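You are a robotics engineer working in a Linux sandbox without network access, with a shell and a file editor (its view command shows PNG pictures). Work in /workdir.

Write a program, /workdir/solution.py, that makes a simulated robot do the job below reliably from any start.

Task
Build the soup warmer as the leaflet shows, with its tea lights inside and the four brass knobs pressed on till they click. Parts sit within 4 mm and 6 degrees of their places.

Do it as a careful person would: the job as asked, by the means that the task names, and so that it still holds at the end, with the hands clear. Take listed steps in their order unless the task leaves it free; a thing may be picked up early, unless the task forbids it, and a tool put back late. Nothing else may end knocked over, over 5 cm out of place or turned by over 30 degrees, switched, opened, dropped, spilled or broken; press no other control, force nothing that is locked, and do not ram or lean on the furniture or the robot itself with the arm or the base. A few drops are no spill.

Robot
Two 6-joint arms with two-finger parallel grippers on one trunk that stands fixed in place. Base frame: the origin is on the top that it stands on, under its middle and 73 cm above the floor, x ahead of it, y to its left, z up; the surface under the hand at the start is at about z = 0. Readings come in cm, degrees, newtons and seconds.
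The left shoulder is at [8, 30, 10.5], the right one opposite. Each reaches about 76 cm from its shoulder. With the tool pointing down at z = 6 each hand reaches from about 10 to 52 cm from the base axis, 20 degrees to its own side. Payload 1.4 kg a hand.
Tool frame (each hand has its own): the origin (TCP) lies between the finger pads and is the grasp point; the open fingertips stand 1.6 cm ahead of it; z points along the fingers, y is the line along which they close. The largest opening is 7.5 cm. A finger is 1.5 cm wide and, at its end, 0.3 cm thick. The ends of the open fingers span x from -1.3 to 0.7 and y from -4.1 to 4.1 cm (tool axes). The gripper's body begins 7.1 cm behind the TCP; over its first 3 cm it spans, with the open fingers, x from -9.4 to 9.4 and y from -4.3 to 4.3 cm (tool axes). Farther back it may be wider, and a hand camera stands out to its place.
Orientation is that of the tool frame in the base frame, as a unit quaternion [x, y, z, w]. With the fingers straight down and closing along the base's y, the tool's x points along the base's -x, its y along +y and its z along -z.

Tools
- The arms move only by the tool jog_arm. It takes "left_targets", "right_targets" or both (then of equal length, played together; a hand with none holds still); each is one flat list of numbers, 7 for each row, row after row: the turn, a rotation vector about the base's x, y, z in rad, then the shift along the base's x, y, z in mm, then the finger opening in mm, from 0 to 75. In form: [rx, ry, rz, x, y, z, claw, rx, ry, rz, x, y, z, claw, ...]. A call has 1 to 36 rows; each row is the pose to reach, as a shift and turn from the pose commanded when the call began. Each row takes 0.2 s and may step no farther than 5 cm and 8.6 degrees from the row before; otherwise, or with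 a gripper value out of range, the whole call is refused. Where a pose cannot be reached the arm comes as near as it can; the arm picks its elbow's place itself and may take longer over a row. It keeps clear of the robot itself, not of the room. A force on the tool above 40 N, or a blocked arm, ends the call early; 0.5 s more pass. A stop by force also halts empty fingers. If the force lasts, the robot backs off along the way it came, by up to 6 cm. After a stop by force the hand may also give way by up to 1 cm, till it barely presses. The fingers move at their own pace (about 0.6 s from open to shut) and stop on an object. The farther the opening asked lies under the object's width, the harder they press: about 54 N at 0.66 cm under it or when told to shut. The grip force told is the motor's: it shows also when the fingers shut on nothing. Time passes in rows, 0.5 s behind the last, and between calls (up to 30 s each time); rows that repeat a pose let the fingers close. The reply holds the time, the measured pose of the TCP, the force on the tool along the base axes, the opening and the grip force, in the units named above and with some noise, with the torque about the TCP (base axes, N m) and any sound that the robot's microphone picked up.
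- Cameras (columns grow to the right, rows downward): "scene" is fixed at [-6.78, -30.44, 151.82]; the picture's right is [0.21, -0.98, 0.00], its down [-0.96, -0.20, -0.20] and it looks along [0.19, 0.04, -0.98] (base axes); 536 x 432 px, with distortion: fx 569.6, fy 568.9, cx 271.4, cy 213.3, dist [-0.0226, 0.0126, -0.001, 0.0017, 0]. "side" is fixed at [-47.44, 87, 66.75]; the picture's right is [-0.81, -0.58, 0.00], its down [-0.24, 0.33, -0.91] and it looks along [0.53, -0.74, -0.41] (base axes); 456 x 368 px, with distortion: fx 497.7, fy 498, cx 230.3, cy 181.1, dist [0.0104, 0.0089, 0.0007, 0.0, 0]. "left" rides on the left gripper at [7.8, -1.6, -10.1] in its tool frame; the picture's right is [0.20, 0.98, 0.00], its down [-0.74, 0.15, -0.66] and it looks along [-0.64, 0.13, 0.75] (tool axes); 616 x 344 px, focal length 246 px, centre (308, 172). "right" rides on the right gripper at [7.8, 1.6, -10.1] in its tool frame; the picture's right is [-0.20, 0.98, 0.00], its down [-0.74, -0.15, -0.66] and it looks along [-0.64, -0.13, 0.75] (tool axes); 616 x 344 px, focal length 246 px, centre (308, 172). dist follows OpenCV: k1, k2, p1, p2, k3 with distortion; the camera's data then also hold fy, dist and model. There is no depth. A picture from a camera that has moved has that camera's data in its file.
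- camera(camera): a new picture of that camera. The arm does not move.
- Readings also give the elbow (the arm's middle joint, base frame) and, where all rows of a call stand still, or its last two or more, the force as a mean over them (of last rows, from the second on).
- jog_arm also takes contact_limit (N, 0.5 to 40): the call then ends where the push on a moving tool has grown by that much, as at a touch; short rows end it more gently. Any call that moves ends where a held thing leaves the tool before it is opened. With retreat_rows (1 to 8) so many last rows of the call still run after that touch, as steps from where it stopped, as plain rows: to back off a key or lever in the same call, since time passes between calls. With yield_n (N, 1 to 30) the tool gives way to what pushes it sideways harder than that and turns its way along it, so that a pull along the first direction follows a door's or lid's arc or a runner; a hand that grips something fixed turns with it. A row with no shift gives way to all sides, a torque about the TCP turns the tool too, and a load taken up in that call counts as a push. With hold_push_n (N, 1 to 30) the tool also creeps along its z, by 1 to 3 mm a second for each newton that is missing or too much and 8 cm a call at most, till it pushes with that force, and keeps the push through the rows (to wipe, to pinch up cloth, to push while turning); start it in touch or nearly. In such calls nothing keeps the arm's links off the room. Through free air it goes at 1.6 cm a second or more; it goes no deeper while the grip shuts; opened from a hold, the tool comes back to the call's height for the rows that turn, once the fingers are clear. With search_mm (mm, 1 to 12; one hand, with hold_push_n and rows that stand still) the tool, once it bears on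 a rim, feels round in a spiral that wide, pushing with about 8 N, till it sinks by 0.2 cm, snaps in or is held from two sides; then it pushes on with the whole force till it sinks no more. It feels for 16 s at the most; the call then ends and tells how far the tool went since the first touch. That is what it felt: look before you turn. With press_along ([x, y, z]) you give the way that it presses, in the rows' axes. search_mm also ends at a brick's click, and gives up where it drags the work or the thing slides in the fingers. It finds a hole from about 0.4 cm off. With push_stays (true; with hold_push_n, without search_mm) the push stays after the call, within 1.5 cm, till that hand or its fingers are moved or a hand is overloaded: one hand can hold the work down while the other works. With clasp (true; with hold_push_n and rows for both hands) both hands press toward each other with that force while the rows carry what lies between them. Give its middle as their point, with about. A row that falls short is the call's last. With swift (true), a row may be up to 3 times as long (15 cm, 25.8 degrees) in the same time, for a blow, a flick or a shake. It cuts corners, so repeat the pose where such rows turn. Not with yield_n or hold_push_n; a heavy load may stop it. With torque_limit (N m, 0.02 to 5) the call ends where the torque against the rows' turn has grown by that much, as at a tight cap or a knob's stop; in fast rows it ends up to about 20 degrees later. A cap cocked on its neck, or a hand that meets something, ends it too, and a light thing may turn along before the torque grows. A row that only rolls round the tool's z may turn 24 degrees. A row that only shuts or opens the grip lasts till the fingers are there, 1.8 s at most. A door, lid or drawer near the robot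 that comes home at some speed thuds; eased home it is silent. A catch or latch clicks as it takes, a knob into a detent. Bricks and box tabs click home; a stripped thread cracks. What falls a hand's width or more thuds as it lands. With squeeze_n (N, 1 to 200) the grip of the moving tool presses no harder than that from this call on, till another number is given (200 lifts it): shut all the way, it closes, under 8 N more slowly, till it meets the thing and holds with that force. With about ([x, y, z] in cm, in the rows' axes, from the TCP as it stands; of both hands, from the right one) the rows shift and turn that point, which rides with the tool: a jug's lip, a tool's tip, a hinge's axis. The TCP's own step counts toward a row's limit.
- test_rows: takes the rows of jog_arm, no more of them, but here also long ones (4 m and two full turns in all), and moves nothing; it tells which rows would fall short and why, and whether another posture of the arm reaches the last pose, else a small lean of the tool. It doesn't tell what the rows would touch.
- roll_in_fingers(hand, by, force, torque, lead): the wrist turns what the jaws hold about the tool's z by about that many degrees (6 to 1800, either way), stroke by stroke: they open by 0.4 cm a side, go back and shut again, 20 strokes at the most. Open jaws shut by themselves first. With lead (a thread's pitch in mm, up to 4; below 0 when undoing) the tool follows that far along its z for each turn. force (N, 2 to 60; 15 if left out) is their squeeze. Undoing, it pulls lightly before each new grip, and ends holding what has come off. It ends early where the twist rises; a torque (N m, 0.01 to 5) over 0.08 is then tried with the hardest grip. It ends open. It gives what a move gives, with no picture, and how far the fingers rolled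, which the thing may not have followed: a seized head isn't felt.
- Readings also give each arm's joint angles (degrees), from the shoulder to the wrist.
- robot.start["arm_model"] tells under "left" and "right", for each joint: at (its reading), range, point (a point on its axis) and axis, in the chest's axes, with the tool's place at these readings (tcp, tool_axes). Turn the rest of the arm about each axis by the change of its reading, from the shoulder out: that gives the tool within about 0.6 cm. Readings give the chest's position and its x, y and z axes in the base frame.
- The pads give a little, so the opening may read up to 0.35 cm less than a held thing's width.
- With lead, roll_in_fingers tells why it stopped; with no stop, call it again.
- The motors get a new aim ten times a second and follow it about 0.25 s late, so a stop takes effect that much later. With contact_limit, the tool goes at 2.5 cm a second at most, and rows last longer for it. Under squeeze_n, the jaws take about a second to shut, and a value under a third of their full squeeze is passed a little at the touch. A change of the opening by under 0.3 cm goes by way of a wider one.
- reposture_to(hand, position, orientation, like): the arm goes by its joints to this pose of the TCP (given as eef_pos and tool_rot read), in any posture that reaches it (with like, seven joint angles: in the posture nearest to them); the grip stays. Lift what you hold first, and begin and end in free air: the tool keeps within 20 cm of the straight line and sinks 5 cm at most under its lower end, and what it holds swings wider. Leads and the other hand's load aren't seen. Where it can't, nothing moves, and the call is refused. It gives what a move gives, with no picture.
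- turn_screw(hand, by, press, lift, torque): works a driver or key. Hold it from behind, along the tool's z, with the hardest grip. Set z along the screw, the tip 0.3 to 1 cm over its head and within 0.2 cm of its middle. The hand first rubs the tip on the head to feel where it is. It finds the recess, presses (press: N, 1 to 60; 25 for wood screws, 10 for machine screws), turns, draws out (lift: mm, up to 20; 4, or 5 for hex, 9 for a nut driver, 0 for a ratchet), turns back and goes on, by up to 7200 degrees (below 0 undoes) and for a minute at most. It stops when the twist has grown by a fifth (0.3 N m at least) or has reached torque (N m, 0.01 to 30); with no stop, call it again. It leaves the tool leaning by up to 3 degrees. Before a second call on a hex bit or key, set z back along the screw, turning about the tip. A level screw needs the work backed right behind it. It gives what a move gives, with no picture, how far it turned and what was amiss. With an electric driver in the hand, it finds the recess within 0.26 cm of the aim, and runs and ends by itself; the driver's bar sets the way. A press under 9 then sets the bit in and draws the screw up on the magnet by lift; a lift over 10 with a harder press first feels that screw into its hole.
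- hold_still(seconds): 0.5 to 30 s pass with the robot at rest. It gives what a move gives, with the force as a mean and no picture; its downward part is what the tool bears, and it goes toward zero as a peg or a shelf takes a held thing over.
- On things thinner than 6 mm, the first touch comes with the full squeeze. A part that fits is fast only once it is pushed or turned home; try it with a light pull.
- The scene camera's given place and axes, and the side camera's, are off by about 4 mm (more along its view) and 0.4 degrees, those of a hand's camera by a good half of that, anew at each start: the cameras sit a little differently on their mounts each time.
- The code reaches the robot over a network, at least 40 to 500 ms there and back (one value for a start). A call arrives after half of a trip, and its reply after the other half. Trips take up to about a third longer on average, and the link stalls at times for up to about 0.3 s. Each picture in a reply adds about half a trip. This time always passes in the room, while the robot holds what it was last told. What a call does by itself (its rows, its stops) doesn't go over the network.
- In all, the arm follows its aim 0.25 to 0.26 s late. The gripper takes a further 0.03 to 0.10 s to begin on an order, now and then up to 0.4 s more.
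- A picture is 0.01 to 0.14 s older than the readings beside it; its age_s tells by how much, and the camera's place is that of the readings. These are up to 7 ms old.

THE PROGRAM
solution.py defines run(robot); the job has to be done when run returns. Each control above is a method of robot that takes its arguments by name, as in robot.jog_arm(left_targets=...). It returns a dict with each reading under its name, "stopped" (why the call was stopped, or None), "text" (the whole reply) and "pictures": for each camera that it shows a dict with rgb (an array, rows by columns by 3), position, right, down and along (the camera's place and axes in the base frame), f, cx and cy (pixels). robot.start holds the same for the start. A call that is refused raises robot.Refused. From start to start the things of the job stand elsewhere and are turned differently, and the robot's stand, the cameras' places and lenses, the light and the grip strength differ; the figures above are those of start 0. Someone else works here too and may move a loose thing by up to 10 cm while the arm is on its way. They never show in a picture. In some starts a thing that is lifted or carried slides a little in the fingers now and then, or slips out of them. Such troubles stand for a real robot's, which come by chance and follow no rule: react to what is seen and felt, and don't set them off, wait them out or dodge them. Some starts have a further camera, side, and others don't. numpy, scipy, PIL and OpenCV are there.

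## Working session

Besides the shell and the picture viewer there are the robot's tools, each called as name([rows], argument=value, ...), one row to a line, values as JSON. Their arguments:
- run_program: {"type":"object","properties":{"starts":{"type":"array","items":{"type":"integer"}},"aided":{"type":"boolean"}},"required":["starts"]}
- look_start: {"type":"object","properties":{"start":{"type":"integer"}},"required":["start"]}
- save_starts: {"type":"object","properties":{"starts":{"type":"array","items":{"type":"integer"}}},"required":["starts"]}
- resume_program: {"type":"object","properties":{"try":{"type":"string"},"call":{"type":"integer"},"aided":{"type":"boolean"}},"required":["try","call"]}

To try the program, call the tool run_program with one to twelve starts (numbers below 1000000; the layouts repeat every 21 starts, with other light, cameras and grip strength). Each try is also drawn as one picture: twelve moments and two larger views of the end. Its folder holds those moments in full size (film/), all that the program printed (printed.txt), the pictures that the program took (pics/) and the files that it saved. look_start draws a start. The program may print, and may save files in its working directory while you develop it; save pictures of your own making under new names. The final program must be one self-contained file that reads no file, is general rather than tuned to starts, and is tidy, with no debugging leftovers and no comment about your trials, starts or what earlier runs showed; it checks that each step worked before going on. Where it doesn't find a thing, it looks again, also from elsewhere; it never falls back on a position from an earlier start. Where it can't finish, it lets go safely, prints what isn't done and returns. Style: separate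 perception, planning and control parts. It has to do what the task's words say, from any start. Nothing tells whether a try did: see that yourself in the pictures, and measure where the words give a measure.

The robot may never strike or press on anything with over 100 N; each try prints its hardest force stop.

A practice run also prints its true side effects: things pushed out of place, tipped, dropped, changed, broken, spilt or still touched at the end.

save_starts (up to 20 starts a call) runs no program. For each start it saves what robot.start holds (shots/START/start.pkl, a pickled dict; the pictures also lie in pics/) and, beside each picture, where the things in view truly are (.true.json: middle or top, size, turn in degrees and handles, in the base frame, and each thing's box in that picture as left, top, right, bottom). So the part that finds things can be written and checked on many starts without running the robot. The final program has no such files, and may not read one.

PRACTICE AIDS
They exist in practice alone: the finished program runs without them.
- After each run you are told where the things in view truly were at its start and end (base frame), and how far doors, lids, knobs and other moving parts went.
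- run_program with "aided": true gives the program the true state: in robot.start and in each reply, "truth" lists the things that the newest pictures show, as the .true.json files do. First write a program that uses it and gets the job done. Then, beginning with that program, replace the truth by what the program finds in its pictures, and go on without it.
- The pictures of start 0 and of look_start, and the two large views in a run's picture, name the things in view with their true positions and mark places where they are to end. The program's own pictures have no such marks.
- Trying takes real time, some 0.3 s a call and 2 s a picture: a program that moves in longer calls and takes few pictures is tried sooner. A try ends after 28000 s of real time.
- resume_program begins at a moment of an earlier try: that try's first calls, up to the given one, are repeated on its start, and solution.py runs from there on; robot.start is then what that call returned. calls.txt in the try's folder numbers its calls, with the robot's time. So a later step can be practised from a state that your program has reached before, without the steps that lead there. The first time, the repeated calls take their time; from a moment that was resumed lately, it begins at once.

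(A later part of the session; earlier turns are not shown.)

View /workdir/v/a.png

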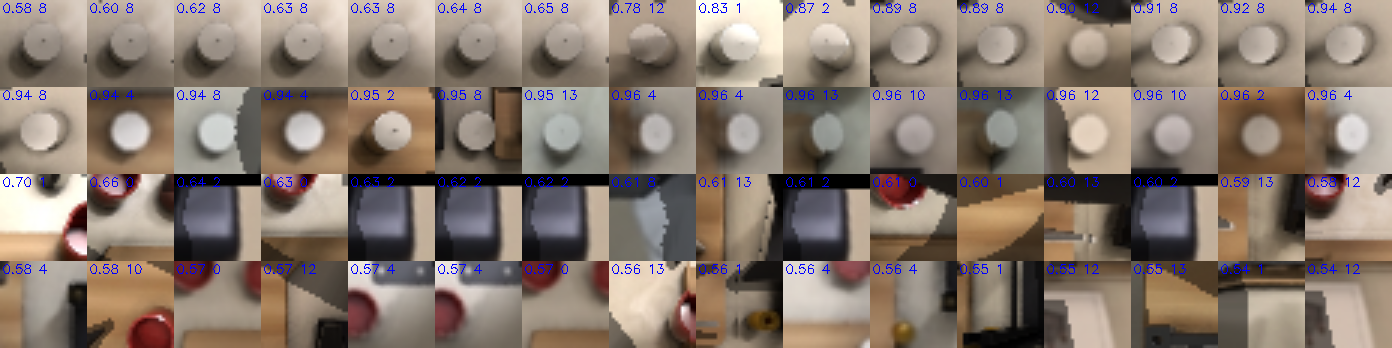

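```bash
cd /workdir; ls; wc -l src/*; cat src/10_geometry.py src/20_shapes.py src/25_parts.py
```

```text
__pycache__
calls.py
chartdata.py
dev.py
devlayer.py
devworld.py
exp
grid.py
mk.sh
mont.py
old
pics
runs
shots
show.py
solution.py
src
start0
t_cache.py
t_cal.py
t_col.py
t_fric.py
t_fric2.py
t_fric3.py
t_held.py
t_leaf.py
t_pick.py
t_plan.py
t_probe.py
t_prof.py
t_ring.py
t_round.py
t_self.py
t_spot.py
t_survey.py
t_v.py
tab.py
tr.sh
v
  129 src/10_geometry.py
  129 src/20_shapes.py
  143 src/25_parts.py
  143 src/30_views.py
  188 src/40_survey.py
  195 src/50_kinematics.py
  255 src/60_planning.py
  103 src/70_control.py
  379 src/80_job.py
 1664 total
"""Builds the soup warmer: cups, tea lights, tiles, grate and knobs, in the leaflet's order."""

import itertools
import math
from collections import namedtuple
from dataclasses import dataclass

import cv2
import numpy as np
from scipy.sparse.csgraph import dijkstra
from scipy.spatial.transform import Rotation

# =====================================================================================
# GEOMETRY: poses are 4 x 4 matrices, lengths are cm, angles are radians
# =====================================================================================

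DEG = math.pi / 180
UP = np.array([0.0, 0.0, 1.0])
HANDS = ("left", "right")
CORNERS = list(itertools.product((-1, 1), repeat=2))


def turn(vector):
    """Rotation matrix of a rotation vector."""
    return cv2.Rodrigues(np.asarray(vector, float))[0]


def turn_vector(rotation):
    """Rotation vector of a rotation matrix."""
    r = rotation
    axis = np.array([r[2, 1] - r[1, 2], r[0, 2] - r[2, 0], r[1, 0] - r[0, 1]]) / 2
    sine, cosine = math.sqrt(axis @ axis), (r[0, 0] + r[1, 1] + r[2, 2] - 1) / 2
    if cosine < -0.99:
        return Rotation.from_matrix(r).as_rotvec()
    return axis * (math.atan2(sine, cosine) / sine) if sine > 1e-9 else axis


def pose(place=(0, 0, 0), rotation=None, yaw=None):
    out = np.eye(4)
    out[:3, 3] = place
    if rotation is not None:
        out[:3, :3] = rotation
    if yaw is not None:
        out[:3, :3] = turn([0, 0, yaw]) @ out[:3, :3]
    return out


def inverse(frame):
    return pose(-frame[:3, :3].T @ frame[:3, 3], frame[:3, :3].T)


def carry(frame, points):
    """Points given in a frame, expressed in that frame's parent."""
    return np.asarray(points) @ frame[:3, :3].T + frame[:3, 3]


def nudged(frame, step):
    """The frame shifted by step[:3] and turned by step[3:] about its origin, in its parent's axes."""
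    return pose(frame[:3, 3] + step[:3], turn(step[3:]) @ frame[:3, :3])


def shifted(frame, shift):
    return pose(frame[:3, 3] + shift, frame[:3, :3])


def gap(start, end):
    """The step for which nudged(start, step) is end."""
    return np.r_[end[:3, 3] - start[:3, 3], turn_vector(end[:3, :3] @ start[:3, :3].T)]


def norm(vector):
    return float(np.linalg.norm(vector))


def apart(one, other):
    """Distance between two frames as seen from above."""
    return norm(one[:2, 3] - other[:2, 3])


def unit(vectors):
    vectors = np.asarray(vectors, float)
    return vectors / np.maximum(np.linalg.norm(vectors, axis=-1, keepdims=True), 1e-9)


def wrap(angle, period=2 * math.pi):
    return (angle + period / 2) % period - period / 2


def yaw_of(frame):
    return math.atan2(frame[1, 0], frame[0, 0])


def angle_between(a, b):
    return math.acos(max(-1.0, min(1.0, float(np.dot(a, b)))))


def tilt_of(frame):
    """Angle between a frame's z and the vertical."""
    return angle_between(frame[:3, 2], UP)


def pointed(frame, axis):
    """The frame turned about its origin, by the shortest way, until its z lies along axis."""
    pivot = np.cross(frame[:3, 2], axis)
    pivot = unit(pivot) if norm(pivot) > 1e-6 else frame[:3, 0]
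    return nudged(frame, np.r_[0, 0, 0, pivot * angle_between(frame[:3, 2], axis)])


def axis_turns(axis, angles):
    """A stack of rotations about the x (0), y (1) or z (2) axis."""
    a, b = (axis + 1) % 3, (axis + 2) % 3
    out = np.zeros((len(angles), 3, 3))
    out[:, axis, axis] = 1
    out[:, a, a] = out[:, b, b] = np.cos(angles)
    out[:, b, a], out[:, a, b] = np.sin(angles), -np.sin(angles)
    return out


def tool_rotation(heading, pitch):
    """Fingers down, camera looking along heading, fingertips swung that way by pitch."""
    return turn([0, 0, heading]) @ turn([0, -pitch, 0]) @ np.diag([-1.0, 1.0, -1.0])


def circle(count):
    """Unit vectors evenly spread round the z axis."""
    angles = np.arange(count) * 2 * math.pi / count
    return np.c_[np.cos(angles), np.sin(angles), np.zeros(count)]


class Shape:
    """A rigid thing made of boxes (low, high, look) and upright drums (x, y, radius, low, high, look).

    A look names the colour cue by which a solid stands out from what lies behind it.
    Rims (x, y, radius, z, side, look) are circles drawn on a face that points up (side 1) or down.
    """

    def __init__(self, boxes=(), drums=(), rims=(), spacing=0.3):
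        boxes = [(np.minimum(a, b), np.maximum(a, b), look) for a, b, look in boxes]
        self.drums, self.rims, self.spacing = list(drums), list(rims), spacing
        self.lows, self.highs = (np.array([box[i] for box in boxes], float).reshape(-1, 3) for i in (0, 1))
        self.looks = np.array([solid[-1] for solid in boxes + self.drums])
        parts = [edge for box in boxes for edge in self._box_edges(*box)]
        for x, y, radius, low, high, look in self.drums:
            parts += [self._circle(x, y, radius, z, side, look) for z, side in ((low, -1), (high, 1))]
        self.creases = [np.concatenate(column) for column in zip(*parts)]
        self.low, self.high = self.creases[0].min(0), self.creases[0].max(0)
        self.radius = np.linalg.norm(self.creases[0], axis=1).max()

    def _box_edges(self, low, high, look):
        for along, a, b in ((0, 1, 2), (1, 2, 0), (2, 0, 1)):
            count = max(2, round((high[along] - low[along]) / self.spacing))
            for side_a, side_b in CORNERS:
                points, tangents, face_a, face_b = np.zeros((4, count, 3))
                points[:, along], tangents[:, along] = np.linspace(low[along], high[along], 2 * count + 1)[1::2], 1
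                points[:, a], face_a[:, a] = (high if side_a > 0 else low)[a], side_a
                points[:, b], face_b[:, b] = (high if side_b > 0 else low)[b], side_b
                yield points, tangents, face_a, face_b, np.full(count, look, "U8")

    def _circle(self, x, y, radius, z, side, look):
        radial = circle(max(16, round(2 * math.pi * radius / self.spacing)))
        return (radial * radius + (x, y, z), np.cross(UP, radial), radial, np.tile(side * UP, (len(radial), 1)),
                np.full(len(radial), look, "U8"))

    def distance(self, points):
        """Distance of points from the surface, below zero inside."""
        least = np.full(len(points), np.inf)
        outside = [np.maximum(low - points, points - high) for low, high in zip(self.lows, self.highs)]
        for x, y, radius, low, high, _ in self.drums:
            outside.append(np.c_[np.hypot(points[:, 0] - x, points[:, 1] - y) - radius,
                                 np.maximum(low - points[:, 2], points[:, 2] - high)])
        for beyond in outside:
            worst, beyond = beyond.max(1), np.maximum(beyond, 0)
            least = np.minimum(least, np.where(worst < 0, worst, np.sqrt(np.einsum("ij,ij->i", beyond, beyond))))
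        return least

    def spans(self, eye, rays):
        """For each ray and solid, where along the ray it enters and leaves (enters > leaves on a miss)."""
        rays = np.where(np.abs(rays) < 1e-9, 1e-9, rays)
        enters, leaves = -np.inf, np.inf
        for i in range(3):
            a, b = ((ends[:, i] - eye[i]) / rays[:, i:i + 1] for ends in (self.lows, self.highs))
            enters, leaves = np.maximum(enters, np.minimum(a, b)), np.minimum(leaves, np.maximum(a, b))
        enters, leaves, flat = [enters], [leaves], (rays[:, :2] ** 2).sum(1)
        for x, y, radius, low, high, _ in self.drums:
            offset = np.array([x, y]) - eye[:2]
            middle = rays[:, :2] @ offset / flat
            square = middle ** 2 - (offset @ offset - radius ** 2) / flat
            half = np.where(square > 0, np.sqrt(np.abs(square)), -1e9)
            a, b = (low - eye[2]) / rays[:, 2], (high - eye[2]) / rays[:, 2]
            enters.append(np.maximum(middle - half, np.minimum(a, b))[:, None])
            leaves.append(np.minimum(middle + half, np.maximum(a, b))[:, None])
        return np.hstack(enters), np.hstack(leaves)

    def hides(self, eye, points, slack=0.08):
        """Which points cannot be seen from eye because of this shape."""
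        rays = points - eye
        enters, leaves = self.spans(eye, rays)
        limit = 1 - slack / np.linalg.norm(rays, axis=1, keepdims=True)
        return ((enters < leaves) & (leaves > 0) & (enters < limit)).any(1)

    def silhouette(self, eye, pixel_angle):
        points, tangents, face_a, face_b, looks = self.creases
        keep = (((eye - points) * face_a).sum(1) > 0) != (((eye - points) * face_b).sum(1) > 0)
        parts = [(points[keep], tangents[keep], (face_a + face_b)[keep], looks[keep])]
        for x, y, radius, low, high, look in self.drums:
            distance = math.hypot(eye[0] - x, eye[1] - y)
            for side in (-1, 1) if distance > 1.5 * radius else ():
                angle = math.atan2(eye[1] - y, eye[0] - x) + side * math.acos(radius / distance)
                radial = np.array([math.cos(angle), math.sin(angle), 0])
                heights = np.linspace(low, high, max(7, round((high - low) / self.spacing)))[1:-1, None]
                parts.append((radial * radius + (x, y, 0) + heights * UP, np.tile(UP, (len(heights), 1)),
                              np.tile(radial, (len(heights), 1)), np.full(len(heights), look, "U8")))
        points, tangents, outward, looks = (np.concatenate(column) for column in zip(*parts))
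        across = unit(np.cross(tangents, points - eye))
        across *= np.sign((across * outward).sum(1, keepdims=True))
        beside = points + across * 2 * pixel_angle * np.linalg.norm(points - eye, axis=1, keepdims=True)
        enters, leaves = self.spans(eye, beside - eye)
        alike = (looks[:, None] == self.looks[None]) | (enters < 0.98)
        keep = ~((enters < leaves) & (leaves > 0) & alike).any(1) & (looks != "")
        keep[keep] = ~self.hides(eye, points[keep])
        return points[keep], tangents[keep], across[keep], looks[keep]

    def outline(self, eye, pixel_angle):
        """Points on the edges seen from eye, with their tangents, outward directions and looks."""
        parts = [self.silhouette(eye, pixel_angle)]
        for x, y, radius, z, side, look in self.rims:
            if (eye[2] - z) * side > 0.2 * norm(eye - (x, y, z)):
                points, tangents, radial, _, looks = self._circle(x, y, radius, z, side, look)
                parts.append((points, tangents, radial, looks))
        return [np.concatenate(column) for column in zip(*parts)]


class Lathe(Shape):
    """A convex thing turned about its z axis, given as rings (radius, z)."""

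    def __init__(self, rings, look, rims=(), spacing=0.15):
        radii, heights = np.transpose(rings)
        super().__init__(drums=[(0, 0, radii.max(), heights.min(), heights.max(), look)],
                         rims=[(0, 0, *rim) for rim in rims], spacing=spacing)
        self.skin = np.vstack([circle(72) * radius + z * UP for radius, z in rings])

    def silhouette(self, eye, pixel_angle):
        seen = carry(inverse(pointed(pose(eye), unit(-eye))), self.skin)
        flat = seen[:, :2] / seen[:, 2:]
        hull = cv2.convexHull((flat * 1000).astype(np.float32), returnPoints=False)[:, 0]
        hull = np.r_[hull, hull[0]]
        run = np.r_[0, np.cumsum(np.linalg.norm(np.diff(flat[hull], axis=0), axis=1))]
        count = round(run[-1] * norm(eye) / self.spacing) if self.looks[0] else 0
        marks = np.arange(count) * run[-1] / max(count, 1)
        points = np.transpose([np.interp(marks, run, column) for column in self.skin[hull].T])
        tangents = unit(np.diff(self.skin[hull], axis=0))[np.searchsorted(run, marks, "right") - 1]
        return points, tangents, unit(points), np.full(count, self.looks[0], "U8")


def block(half, centre=(0, 0, 0), look=""):
    return np.subtract(centre, half), np.add(centre, half), look


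# =====================================================================================
# THE KIT AND ITS SURROUNDINGS: a part's frame lies at its middle, the base's on the table
# =====================================================================================

PIN_X, PIN_Y = 10.0, 5.5
PLATE_TOP, POST_TOP, PIN_TOP, BOARD_TOP = 1.8, 7.8, 9.6, 0.9


def base_shape(grooved):
    boxes = [((-11.43, -6.93, 0.77 if grooved else 0), (11.43, 6.93, 1.66), "dark")]
    walls = [(-.4, .86, -.4, .86), (-.86, -.4, .35, .86), (-.86, -.4, -.86, -.35), (.35, .86, -.86, -.4),
             (-.86, -.35, -.86, -.4)] if grooved else [(-.86, .86, -.86, .86)]
    for (sx, sy), (x0, x1, y0, y1) in itertools.product(CORNERS, walls):
        boxes.append(((sx * (PIN_X + x0), sy * (PIN_Y + y0), 1.66), (sx * (PIN_X + x1), sy * (PIN_Y + y1), POST_TOP), "dark"))
    return Shape(boxes, [(sx * PIN_X, sy * PIN_Y, 0.39, POST_TOP, 9.51, "brass") for sx, sy in CORNERS])


def grate_shape():
    boxes = [block((1.3, 1.3, 0.3), (sx * PIN_X, sy * PIN_Y, 0), "iron") for sx, sy in CORNERS]
    boxes += [block((8.7, 0.6, 0.3), (0, y, 0), "iron") for y in (-PIN_Y, PIN_Y)]
    boxes += [block((0.6, 4.2, 0.3), (x, 0, 0), "iron") for x in (-PIN_X, PIN_X)]
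    boxes += [block((0.55, 4.9, 0.3), (x, 0, 0), "iron") for x in (-6, -2, 2, 6)]
    return Shape(boxes, rims=[(sx * PIN_X, sy * PIN_Y, 0.5, 0.3, 1, "any") for sx, sy in CORNERS])


BASE, BASE_HULL, GRATE = base_shape(True), base_shape(False), grate_shape()
CUP = Lathe([(2.4, -0.85), (2.4, 0.85)], "", [(2.4, 0.85, 1, "glaze"), (2.05, 0.85, 1, "dark")])
LIGHT = Lathe([(1.9, -0.75), (1.9, 0.75)], "", [(1.9, 0.75, 1, "white")])
KNOB = Lathe([(1.04, -0.82), (1.08, 0.33), (0.88, 0.82)], "brass",
             [(0.45, -0.82, -1, "dark"), (1.04, -0.82, -1, "any"), (0.88, 0.82, 1, "any")], 0.12)
LONG_TILE, SHORT_TILE = (Shape([block((half, 0.25, 2.8), look="white")], spacing=0.2) for half in (9.5, 5.0))
RACK_PLACES = [(0, 5.4, 9.5), (0, 0, 9.5), (-6.8, -5.8, 5.0), (6.8, -5.8, 5.0)]
RACK = Shape([block((half, 0.25, 2.8), (x, y, 0), "white") for x, y, half in RACK_PLACES], spacing=0.6)
CLIPS = Shape([block((3.0, 0.9, 0.8), (x, y, -2.0)) for x, y, _ in RACK_PLACES], spacing=9)
BOARD = Shape([((-14, -14, 0), (14, 14, BOARD_TOP), "wood")], spacing=0.7)
LEAFLET = Shape([((0, -21, 0), (0.1, 21, 29.7), "white")], spacing=1.0)
LEAFLET_LEAN = turn([0, 30 * DEG, 0])
TRUNK = Shape(drums=[(0, 0, 4.9, 0, 4.5, ""), (0, 0, 3.9, 4.5, 10, "")], spacing=9)
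POLE, POLE_FRAME = Shape(drums=[(0, 0, 2.6, 0, 70, "")], spacing=9), pose((0, 0, 8), turn([0, -15 * DEG, 0]))
TABLE_LOW, TABLE_HIGH = np.array([-42, -64]), np.array([38, 58])   # from the middle between the boards
KEEP_OUT = Shape([((-90, -99, 0), (90, TABLE_LOW[1], 99), ""), ((-90, TABLE_HIGH[1] + 9, 0), (90, 120, 18), "")], spacing=99)
ARM_FOOT = Shape([((-3.9, -10.6, 0), (4.1, 10.6, 1.0), "")], [(0, 0, 4.0, 0, 7, "")], spacing=9)


def grips(pinches, depth, pitches):
    """Tool poses in a part's frame that put a point of it between the pads, depth ahead of the TCP."""
    return np.array([pose(pinch, tool_rotation(0, pitch * DEG)) @ pose((-0.2, 0, -depth))
                     for pinch in pinches for pitch in pitches])


@dataclass(eq=False)
class Kind:
    """A sort of part: where it belongs on the base, and how it is held and put there."""

    name: str
    shape: Shape
    seats: list
    grips: np.ndarray
    width: float      # between the pads
    opening: float    # of the fingers as they come down round it
    squeeze: float    # newtons
    entry: float      # height over its seat at which it first meets what receives it
    drop: float = 0   # height over its seat at which it is let go

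    @property
    def round(self):
        return isinstance(self.shape, Lathe)

    @property
    def spins(self):
        """The turns about its upright axis that leave it looking the same."""
        count = 24 if self.round else 2
        return np.array([pose(yaw=2 * math.pi * i / count) for i in range(count)])


PITCHES = range(-25, 46, 5)
CUPS = Kind("cup", CUP, [pose((x, 0, PLATE_TOP + 0.85)) for x in (0, -6, 6)],
            grips([(0, 0, 0.45)], 1.0, PITCHES), 4.8, 6.8, 30, 0.45)
LIGHTS = Kind("tea light", LIGHT, [pose((x, 0, PLATE_TOP + 1.15)) for x in (0, -6, 6)],
              grips([(0, 0, 0.5)], 1.1, PITCHES), 3.8, 5.8, 25, 1.3, 0.8)
LONG_TILES = Kind("long tile", LONG_TILE, [pose((0, y, PLATE_TOP + 2.8)) for y in (-PIN_Y, PIN_Y)],
                  grips([(-3.8, 0, 1.5), (-5.2, 0, 1.5)], 0.5, PITCHES), 0.5, 2.2, 200, POST_TOP - PLATE_TOP)
SHORT_TILES = Kind("short tile", SHORT_TILE, [pose((x, 0, PLATE_TOP + 2.8), yaw=90 * DEG) for x in (-PIN_X, PIN_X)],
                   grips([(0, 0, 1.5), (-1.5, 0, 1.5)], 0.5, PITCHES), 0.5, 2.2, 200, POST_TOP - PLATE_TOP)
GRATES = Kind("grate", GRATE, [pose((0, 0, POST_TOP + 0.3))],
              pose(yaw=90 * DEG) @ grips([(0, 0, 0)], 0.7, PITCHES), 5.1, 6.8, 200, PIN_TOP - POST_TOP)
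KNOBS = Kind("knob", KNOB, [pose((sx * PIN_X, sy * PIN_Y, POST_TOP + 1.55)) for sx, sy in CORNERS],
             grips([(0, 0, 0.25), (0, 0, 0.55)], 0.95, range(-35, 56, 5)), 2.16, 3.8, 200, 1.1)
TURNING_GRIPS = grips([(0, 0, 0.2), (0, 0, -0.2)], 1.1, range(-180, 180, 5))
BUILD_ORDER = [CUPS, LIGHTS, LONG_TILES, SHORT_TILES, GRATES, KNOBS]


@dataclass(eq=False)
class Thing:
    """A part as last seen."""

    kind: Kind
    frame: np.ndarray
    examined: str = ""   # the hand whose camera has fitted its pose from close by
    lift: float = 0      # how much higher than its frame it seemed to that hand


class World:
    """What is known to be on the table. Solids are pairs (shape, frame)."""

    def __init__(self, feet):
        self.base, self.middle, self.boards, self.loose, self.seated = None, None, [], [], {}
        self.fixtures = [(TRUNK, pose()), (POLE, POLE_FRAME)] + [(ARM_FOOT, pose(foot)) for foot in feet]

    def seat(self, kind, index):
        """Where a part belongs; a tea light follows its cup."""
        seat = kind.seats[index].copy()
        if kind is LIGHTS:
            seat[:2, 3] = self.seated[CUPS, index][:2, 3]
        return self.base @ seat

    def empty_seats(self, kind):
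        return [index for index in range(len(kind.seats)) if (kind, index) not in self.seated]

    def built(self):
        return [(kind.shape, self.base @ frame) for (kind, _), frame in self.seated.items()]

    def parts(self, without=None):
        return self.built() + [(thing.kind.shape, thing.frame) for thing in self.loose if thing is not without]

    def hiders(self, without=None):
        return self.fixtures + self.parts(without) + ([] if self.base is None else [(BASE_HULL, self.base)])

    def solids(self, without=None):
        return self.hiders(without) + [(BOARD, frame) for frame in self.boards] + [(KEEP_OUT, pose(self.middle))]

    def on_table(self, points, border):
        local = (points - self.middle)[..., :2]
        return ((local > TABLE_LOW + border) & (local < TABLE_HIGH - border)).all(-1)

    def ground(self, points):
        """Height of the table, a board or the base's plate under points."""
        heights = np.zeros(np.shape(points)[:-1])
        for shape, frame, top in [(BOARD, frame, BOARD_TOP) for frame in self.boards] + [(BASE, self.base, PLATE_TOP)]:
            heights[(abs(carry(inverse(frame), points)[..., :2]) < shape.high[:2]).all(-1)] = top
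        return heights
```

```bash
cd /workdir; cat src/30_views.py src/40_survey.py
```

```text
# =====================================================================================
# PERCEPTION: pictures, and shapes fitted to the edges in them
# =====================================================================================

CUES = {
    "dark": lambda r, g, b: -np.log(np.maximum(np.maximum(r, g), b) + 15) / 2,
    "bright": lambda r, g, b: np.log(np.minimum(np.minimum(r, g), b) + 15),
    "grey": lambda r, g, b: 4 * (b - r) / (r + g + b + 30),
    "wax": lambda r, g, b: CUES["grey"](r, g, b) + np.minimum(np.log((g + 15) / np.percentile(g, 85)) + 0.7, 0),
    "wood": lambda r, g, b: 2 * (r - b) / (r + g + b + 30),
    "brass": lambda r, g, b: 3 * (g - b) / (r + g + b + 30),
    "red": lambda r, g, b: 2 * (r - g) / (r + g + b + 30),
}
LOOKS = {"white": ("bright", "grey"), "iron": ("grey", "bright", "dark"), "any": ("dark", "bright"),
         "glaze": ("red", "dark", "bright")}

Fit = namedtuple("Fit", "frame support count doubt information")


def sample(image, pixels):
    pixels = pixels.astype(np.float32)
    return cv2.remap(image, pixels[..., 0], pixels[..., 1], cv2.INTER_CUBIC, borderMode=cv2.BORDER_REPLICATE)


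def camera_pose(picture):
    axes = np.transpose([picture["right"], picture["down"], picture["along"]])
    return pose(picture["position"], Rotation.from_matrix(axes).as_matrix())


class View:
    """A picture, the pose it was taken from, and a mask of the pixels that the robot covers."""

    def __init__(self, picture):
        self.colours = cv2.GaussianBlur(picture["rgb"].astype(np.float32), (0, 0), 0.6)
        self.frame = camera_pose(picture)
        self.focal = np.array([picture["f"], picture.get("fy", picture["f"])])
        self.centre = np.array([picture["cx"], picture["cy"]])
        self.distortion = picture.get("dist")
        self.covered = np.zeros(self.colours.shape[:2], np.uint8)
        self.cues = {}

    @property
    def eye(self):
        return self.frame[:3, 3]

    def cue(self, name):
        if name not in self.cues:
            self.cues[name] = CUES[name](*cv2.split(self.colours))
        return self.cues[name]

    def project(self, points):
        """Pixels of points; those behind the camera land far outside the picture."""
        local = (points - self.eye) @ self.frame[:3, :3]
        flat = np.where(local[..., 2:] > 1, local[..., :2] / np.maximum(local[..., 2:], 1), 9.0)
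        if self.distortion is not None:
            k1, k2, p1, p2, k3 = self.distortion
            x, y = flat[..., 0], flat[..., 1]
            r = np.minimum(x * x + y * y, 1.0)
            flat = flat * (1 + r * (k1 + r * (k2 + r * k3)))[..., None] + np.stack(
                [2 * p1 * x * y + p2 * (r + 2 * x * x), p1 * (r + 2 * y * y) + 2 * p2 * x * y], -1)
        return flat * self.focal + self.centre

    def cover(self, points, border):
        """Mask the convex hull of some points."""
        hull = cv2.convexHull(np.round(self.project(points)).astype(np.int32))
        cv2.fillConvexPoly(self.covered, hull, 1)
        cv2.polylines(self.covered, [hull], True, 1, 2 * border)

    def cover_balls(self, centres, radii):
        depths = (centres - self.eye) @ self.frame[:3, 2]
        for pixel, radius, depth in zip(np.round(self.project(centres)).astype(int).tolist(), radii, depths):
            if depth > 1.5 * radius:
                cv2.circle(self.covered, pixel, round(radius * self.focal[0] / depth), 1, -1)

    def sees(self, points, hiders=()):
        """Which points are in the picture, and behind neither the robot nor a hider (shape, frame)."""
        pixels = np.round(self.project(points)).astype(int)
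        seen = ((pixels > 3) & (pixels < np.array(self.covered.shape[::-1]) - 4)).all(1)
        seen[seen] = self.covered[pixels[seen, 1], pixels[seen, 0]] == 0
        for shape, frame in hiders:
            rays, middle = unit(points - self.eye), frame[:3, 3] - self.eye
            near = seen & (middle @ middle - (rays @ middle) ** 2 < shape.radius ** 2)
            if near.any():
                seen[near] = ~shape.hides(carry(inverse(frame), self.eye), carry(inverse(frame), points[near]))
        return seen

    def edges(self, shape, frame, reach, hiders):
        """Seeks the shape's edges within reach pixels of where the frame puts them.

        Gives for each edge point its pixels of travel per step of the frame, how far off
        the edge was found, and whether it was found at all.
        """
        points, tangents, outward, looks = shape.outline(carry(inverse(frame), self.eye), 1 / self.focal[0])
        points = carry(frame, points)
        keep = self.sees(points, hiders)
        if not keep.any():
            return np.zeros((0, 6)), np.zeros(0), np.zeros(0, bool)
        points, looks, pixels = points[keep], looks[keep], self.project(points[keep])
        travel = (self.project(points[:, None] + np.eye(3) * 1e-3) - pixels[:, None]) * 1e3
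        along, out = (np.einsum("ni,nij->nj", way[keep] @ frame[:3, :3].T, travel) for way in (tangents, outward))
        normals = unit(along[:, ::-1] * (-1, 1))
        normals *= np.sign((normals * out).sum(1, keepdims=True))
        steps = np.arange(-reach - 2, reach + 2.1, 0.5)
        lines = pixels[:, None] + steps[:, None] * normals[:, None]
        colours = sample(self.colours, lines)
        sharpness = np.linalg.norm(colours[:, 5:-3] - colours[:, 3:-5], axis=2)
        contrast = np.zeros_like(sharpness)
        for look in set(looks):
            chosen = looks == look
            values = [sample(self.cue(name), lines[chosen]) for name in LOOKS.get(look, [look])]
            contrast[chosen] = np.max([value[:, 1:-7] - value[:, 7:-1] for value in values], axis=0)
        before, here, after = sharpness[:, :-2], sharpness[:, 1:-1], sharpness[:, 2:]
        merit = np.clip(contrast[:, 1:-1] / 0.25, 0, 1) * np.sqrt(here) * (here >= before) * (here >= after)
        merit *= 1 - 0.4 * (steps[5:-5] / reach) ** 2
        best = np.arange(len(merit)), merit.argmax(1)
        bend = before[best] - 2 * here[best] + after[best] - 1e-6
        offsets = steps[5:-5][best[1]] + 0.5 * np.clip((before[best] - after[best]) / (2 * bend), -0.5, 0.5)
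        pull = np.einsum("nij,nj->ni", travel, normals)
        found = (contrast[:, 1:-1][best] > 0.1) & (merit[best] > 1)
        return np.c_[pull, np.cross(points - frame[:3, 3], pull)], offsets, found


def fit(shape, guess, views, spread, reach, hiders=(), axes=None):
    """The shape's pose that best suits the views.

    Spread says how far off the guess may be along and about its own or the given axes (cm and degrees).
    """
    axes = (guess if axes is None else axes)[:3, :3]
    prior = np.kron(np.eye(2), axes.T) / (np.array(spread) * (1, 1, 1, DEG, DEG, DEG))[:, None]
    frame = guess
    for reach in [r for r in (30, 20, 12, 8, 5, 3, 2, 2) if r <= reach]:
        slopes, offsets, found = map(np.concatenate, zip(*(view.edges(shape, frame, reach, hiders) for view in views)))
        drift, step = prior @ gap(guess, frame), np.zeros(6)
        for scale in np.geomspace(reach, max(0.4, reach / 5), 6):
            weighted = slopes.T * found / (1 + ((offsets - slopes @ step) / scale) ** 2)
            information = weighted @ slopes
            step = np.linalg.solve(information + prior.T @ prior, weighted @ offsets - prior.T @ drift)
        frame = nudged(frame, step)
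    support = np.sum(found / (1 + ((offsets - slopes @ step) / 0.7) ** 4)) / max(len(found), 1)
    doubt = math.sqrt(np.trace(np.linalg.inv(information + prior.T @ prior)[:3, :3]))
    return Fit(frame, support, len(found), doubt, information)


# =====================================================================================
# PERCEPTION: finding things on a map of the table that is laid out from the pictures
# =====================================================================================

CELL = 0.3
MAP = np.stack(np.meshgrid(np.arange(-6, 66, CELL), np.arange(-80, 80, CELL), [0.0], indexing="ij"), -1)[:, :, 0]

# For each round kind: its cues, the radius of its core, the band round it, and the least contrast that counts.
SPOT_SIGNS = {CUPS: (("red",), 2.0, (3.0, 3.6), 0.17), LIGHTS: (("wax",), 1.3, (2.5, 3.1), 0.07),
              KNOBS: (("brass",), 0.7, (1.6, 2.1), 0.16)}


def lay_flat(view, cues, heights, hiders=()):
    """A map of the cues as if all things lay at these heights, and where on it the view can tell."""
    points = MAP + UP * np.asarray(heights)[..., None]
    steep = np.linalg.norm((points - view.eye)[..., :2], axis=-1) < 1.3 * (view.eye[2] - points[..., 2])
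    seen = np.zeros(MAP.shape[:2], np.float32)
    seen[steep] = view.sees(points[steep], hiders)
    return sample(sum(view.cue(name) for name in cues), view.project(points)), seen


def mean_under(values, seen, stencil, share):
    """The mean of the seen values under a stencil at each cell; not-a-number where too few are seen."""
    stencil = stencil.astype(np.float32) / stencil.sum()
    total, weight = (cv2.filter2D(layer, -1, stencil, borderType=cv2.BORDER_CONSTANT) for layer in (values * seen, seen))
    return total / np.where(weight > share, weight, np.nan)


def stencil_points(radius):
    steps = np.arange(-math.ceil(radius / CELL), math.ceil(radius / CELL) + 1) * CELL
    return np.stack(np.meshgrid(steps, steps, [0.0], indexing="ij"), -1)[:, :, 0]


def peaks(scores, least, spacing):
    """The cells at which the scores peak, the highest first."""
    scores, found = np.nan_to_num(scores, nan=-9), []
    while len(found) < 8 and scores.max() > least:
        found.append(np.unravel_index(scores.argmax(), scores.shape))
        scores[np.linalg.norm(MAP - MAP[found[-1]], axis=-1) < spacing] = -9
    return found


def seek(views, shape, height, cues, yaws, band, hiders=(), spacing=15):
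    """Places where the shape's cross-section stands out from a band round it: (contrast, frame), best first."""
    layers = [lay_flat(view, cues, height, hiders) for view in views]
    seen = sum(layer[1] for layer in layers)
    values, seen = sum(layer[0] * layer[1] for layer in layers) / np.maximum(seen, 1), np.minimum(seen, 1)
    points = stencil_points(shape.radius + band[1])
    level = np.clip(0, shape.low[2] + 0.1, shape.high[2] - 0.1)
    scores = []
    for yaw in yaws:
        distances = shape.distance(carry(pose(UP * level, yaw=-yaw), points.reshape(-1, 3))).reshape(points.shape[:2])
        inside, round_it = distances < CELL / 2, (distances > band[0]) & (distances < band[1])
        scores.append(np.nan_to_num(mean_under(values, seen, inside, 0.6) - mean_under(values, seen, round_it, 0.5), nan=-9))
    best, turns = np.max(scores, 0), np.argmax(scores, 0)
    return [(best[cell], pose(MAP[cell] + UP * (height - level), yaw=yaws[turns[cell]])) for cell in peaks(best, 0.05, spacing)]


def spot_scores(view, kind, world):
    """How much each cell looks like the middle of a round part; not-a-number where the view cannot tell."""
    cues, core, (inner, outer), _ = SPOT_SIGNS[kind]
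    hiders = world.fixtures + world.built() + [(BASE_HULL, world.base)]
    hiders += [(thing.kind.shape, thing.frame) for thing in world.loose if not thing.kind.round]
    values, seen = lay_flat(view, cues, world.ground(MAP) + (1.0 if kind is KNOBS else 1.55), hiders)
    seen *= world.on_table(MAP, 0.5)
    points = stencil_points(outer)
    radii, sectors = np.linalg.norm(points, axis=-1), np.arctan2(points[..., 1], points[..., 0]) // (45 * DEG) % 8
    middle = np.min([mean_under(values, seen, (radii < core) & (sectors // 2 == i), 0.4) for i in range(4)], 0)
    band = [mean_under(values, seen, (radii > inner) & (radii < outer) & (sectors == i), 0.4) for i in range(8)]
    contrasts = np.sort(middle - np.array(band), axis=0)
    return np.where(np.isnan(contrasts[4]) | ~world.on_table(MAP, 2), np.nan, contrasts[1])


class Chart:
    """Keeps the world's list of round parts up to date with every picture of the table."""

    def __init__(self, world):
        self.world, self.rejected = world, []
        self.scores = {kind: np.full(MAP.shape[:2], np.nan) for kind in SPOT_SIGNS}

    def add(self, view, trust):
        """Blends a view in; trust is its share against what was seen before."""
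        for kind, old in self.scores.items():
            new = spot_scores(view, kind, self.world)
            self.scores[kind] = np.where(np.isnan(old), new, np.where(np.isnan(new), old, old + trust * (new - old)))
        self.list_spots()

    def forget(self, thing):
        """Notes that a part is not at its place any more."""
        self.world.loose = [other for other in self.world.loose if other is not thing]
        if thing.kind.round:
            self.scores[thing.kind][np.linalg.norm((MAP - thing.frame[:3, 3])[..., :2], axis=-1) < 1.8] = 0
            self.list_spots()

    def reject(self, thing):
        """Notes that a spot turned out to hold no such part; the second time it is given up."""
        self.rejected.append(thing)
        self.forget(thing)

    def unseen(self, kind, place):
        """The share of the table round a place that no picture has shown."""
        near = (np.linalg.norm(MAP - place, axis=-1) < 12) & self.world.on_table(MAP, 2)
        return np.isnan(self.scores[kind][near]).mean()

    def list_spots(self):
        world = self.world
        world.loose = [thing for thing in world.loose if thing.examined or not thing.kind.round]
        for kind, scores in self.scores.items():
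            for cell in peaks(scores, SPOT_SIGNS[kind][3], 2.5):
                frame = resting(kind, MAP[cell], np.eye(3), world)
                taken = any(isinstance(shape, Lathe) and apart(frame, other) < shape.high[0] + 0.7 for shape, other in world.parts())
                if not taken and sum(thing.kind is kind and apart(frame, thing.frame) < 2.5 for thing in self.rejected) < 2:
                    world.loose.append(Thing(kind, frame))


def resting(kind, place, attitude, world):
    """The pose of a round part that rests at a place on the table in some attitude."""
    height = world.ground(np.array([place]))[0] - (kind.shape.skin @ attitude[2]).min()
    return pose((place[0], place[1], height), attitude)


def fit_round(thing, views, world):
    """Fits a round part near where it was spotted, trying every way in which it can stand, lean or lie."""
    hiders, fits = world.hiders(thing), []
    leans = [(0, 1, 0.04), (22, 6, 0)] + [(180, 1, 0.02), (90, 8, 0), (158, 4, -0.02)] * (thing.kind is KNOBS)
    for lean, count, favour in leans:
        for way in circle(count):
            guess = resting(thing.kind, thing.frame[:3, 3], turn(way * lean * DEG), world)
            slack = 0.01 if count == 1 else 12
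            found = fit(thing.kind.shape, guess, views, (0.7, 0.7, 0.5, slack, slack, 0.01), 20, hiders)
            fits.append((found.support + favour, found))
    return max(fits, key=lambda pair: pair[0])[1]


def levelled(frame, height):
    return pose((*frame[:2, 3], height), yaw=yaw_of(frame))


def find_base(views):
    """The base's place on the table as the views show it, or None."""
    found = seek(views, BASE_HULL, 1.3, ("dark",), np.arange(0, 180, 6) * DEG, (0.6, 2))
    if not found or found[0][0] < 0.3:
        return None
    return levelled(fit(BASE, found[0][1], views, (1, 1, 0.01, 0.01, 0.01, 4), 3).frame, 0)


def find_stock(views, world):
    """Enters the grate, the rack of tiles, the boards under them and the leaflet; tells whether all were found."""
    grates = seek(views, GRATE, 2.4, ("grey",), np.arange(0, 180, 3) * DEG, (0.5, 1.4))
    racks = seek(views, RACK, 3.7, ("grey",), np.arange(-120, -59, 3) * DEG, (1.7, 2.5))
    if not grates or not racks or min(grates[0][0], racks[0][0]) < 0.15:
        return False
    grate, rack = (fit(shape, found[0][1], views, (0.5, 0.5, 0.01, 0.01, 0.01, 2), 3).frame
                   for shape, found in ((GRATE, grates), (RACK, racks)))
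    world.loose.append(Thing(GRATES, grate))
    world.loose += [Thing(LONG_TILES if half > 7 else SHORT_TILES, rack @ pose((x, y, 0))) for x, y, half in RACK_PLACES]
    world.boards = [fit(BOARD, pose((frame[0, 3] - 6, frame[1, 3], 0)), views, (0.5, 0.5, 0.01, 0.01, 0.01, 1), 3).frame
                    for frame in (grate, rack)]
    world.middle = (world.boards[0][:3, 3] + world.boards[1][:3, 3]) / 2
    world.fixtures += [(CLIPS, rack), (LEAFLET, pose(world.middle + (15.5, 0, 0), LEAFLET_LEAN))]
    return True


def refit_board(board, views, world):
    found = fit(BOARD, board, views, (0.3, 0.3, 0.05, 0.01, 0.01, 0.3), 12, world.hiders())
    return levelled(found.frame, 0) if found.support > 0.5 and found.count > 25 else board


def refit_base(view, world, part):
    """The base's pose as one close view shows it past a part (shape, frame); the world follows."""
    found = fit(BASE, world.base, [view], (0.3, 0.3, 0.2, 0.3, 0.3, 0.6), 8, world.parts() + [part])
    world.base = levelled(found.frame, 0)
    return found.frame


def fit_held(shape, held, view, tool, world):
    """A held part's pose in the tool's frame, allowing that it may have slid or swung between the pads."""
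    hiders = [(BASE, world.base)]
    found = fit(shape, tool @ held, [view], (0.12, 0.12, 0.12, 1, 2, 1), 5, hiders, tool)
    slid = fit(shape, tool @ held, [view], (0.6, 0.12, 0.6, 1, 8, 1), 20, hiders, tool)
    return inverse(tool) @ (slid if slid.support > found.support + 0.1 else found).frame


def highest_foot(kind, frame):
    """How high the higher end of a part is over its seat, given its pose in the seat's frame."""
    return carry(frame, [kind.shape.high * (x, y, 0) for x, y in CORNERS])[:, 2].max() if not kind.round else frame[2, 3]
```

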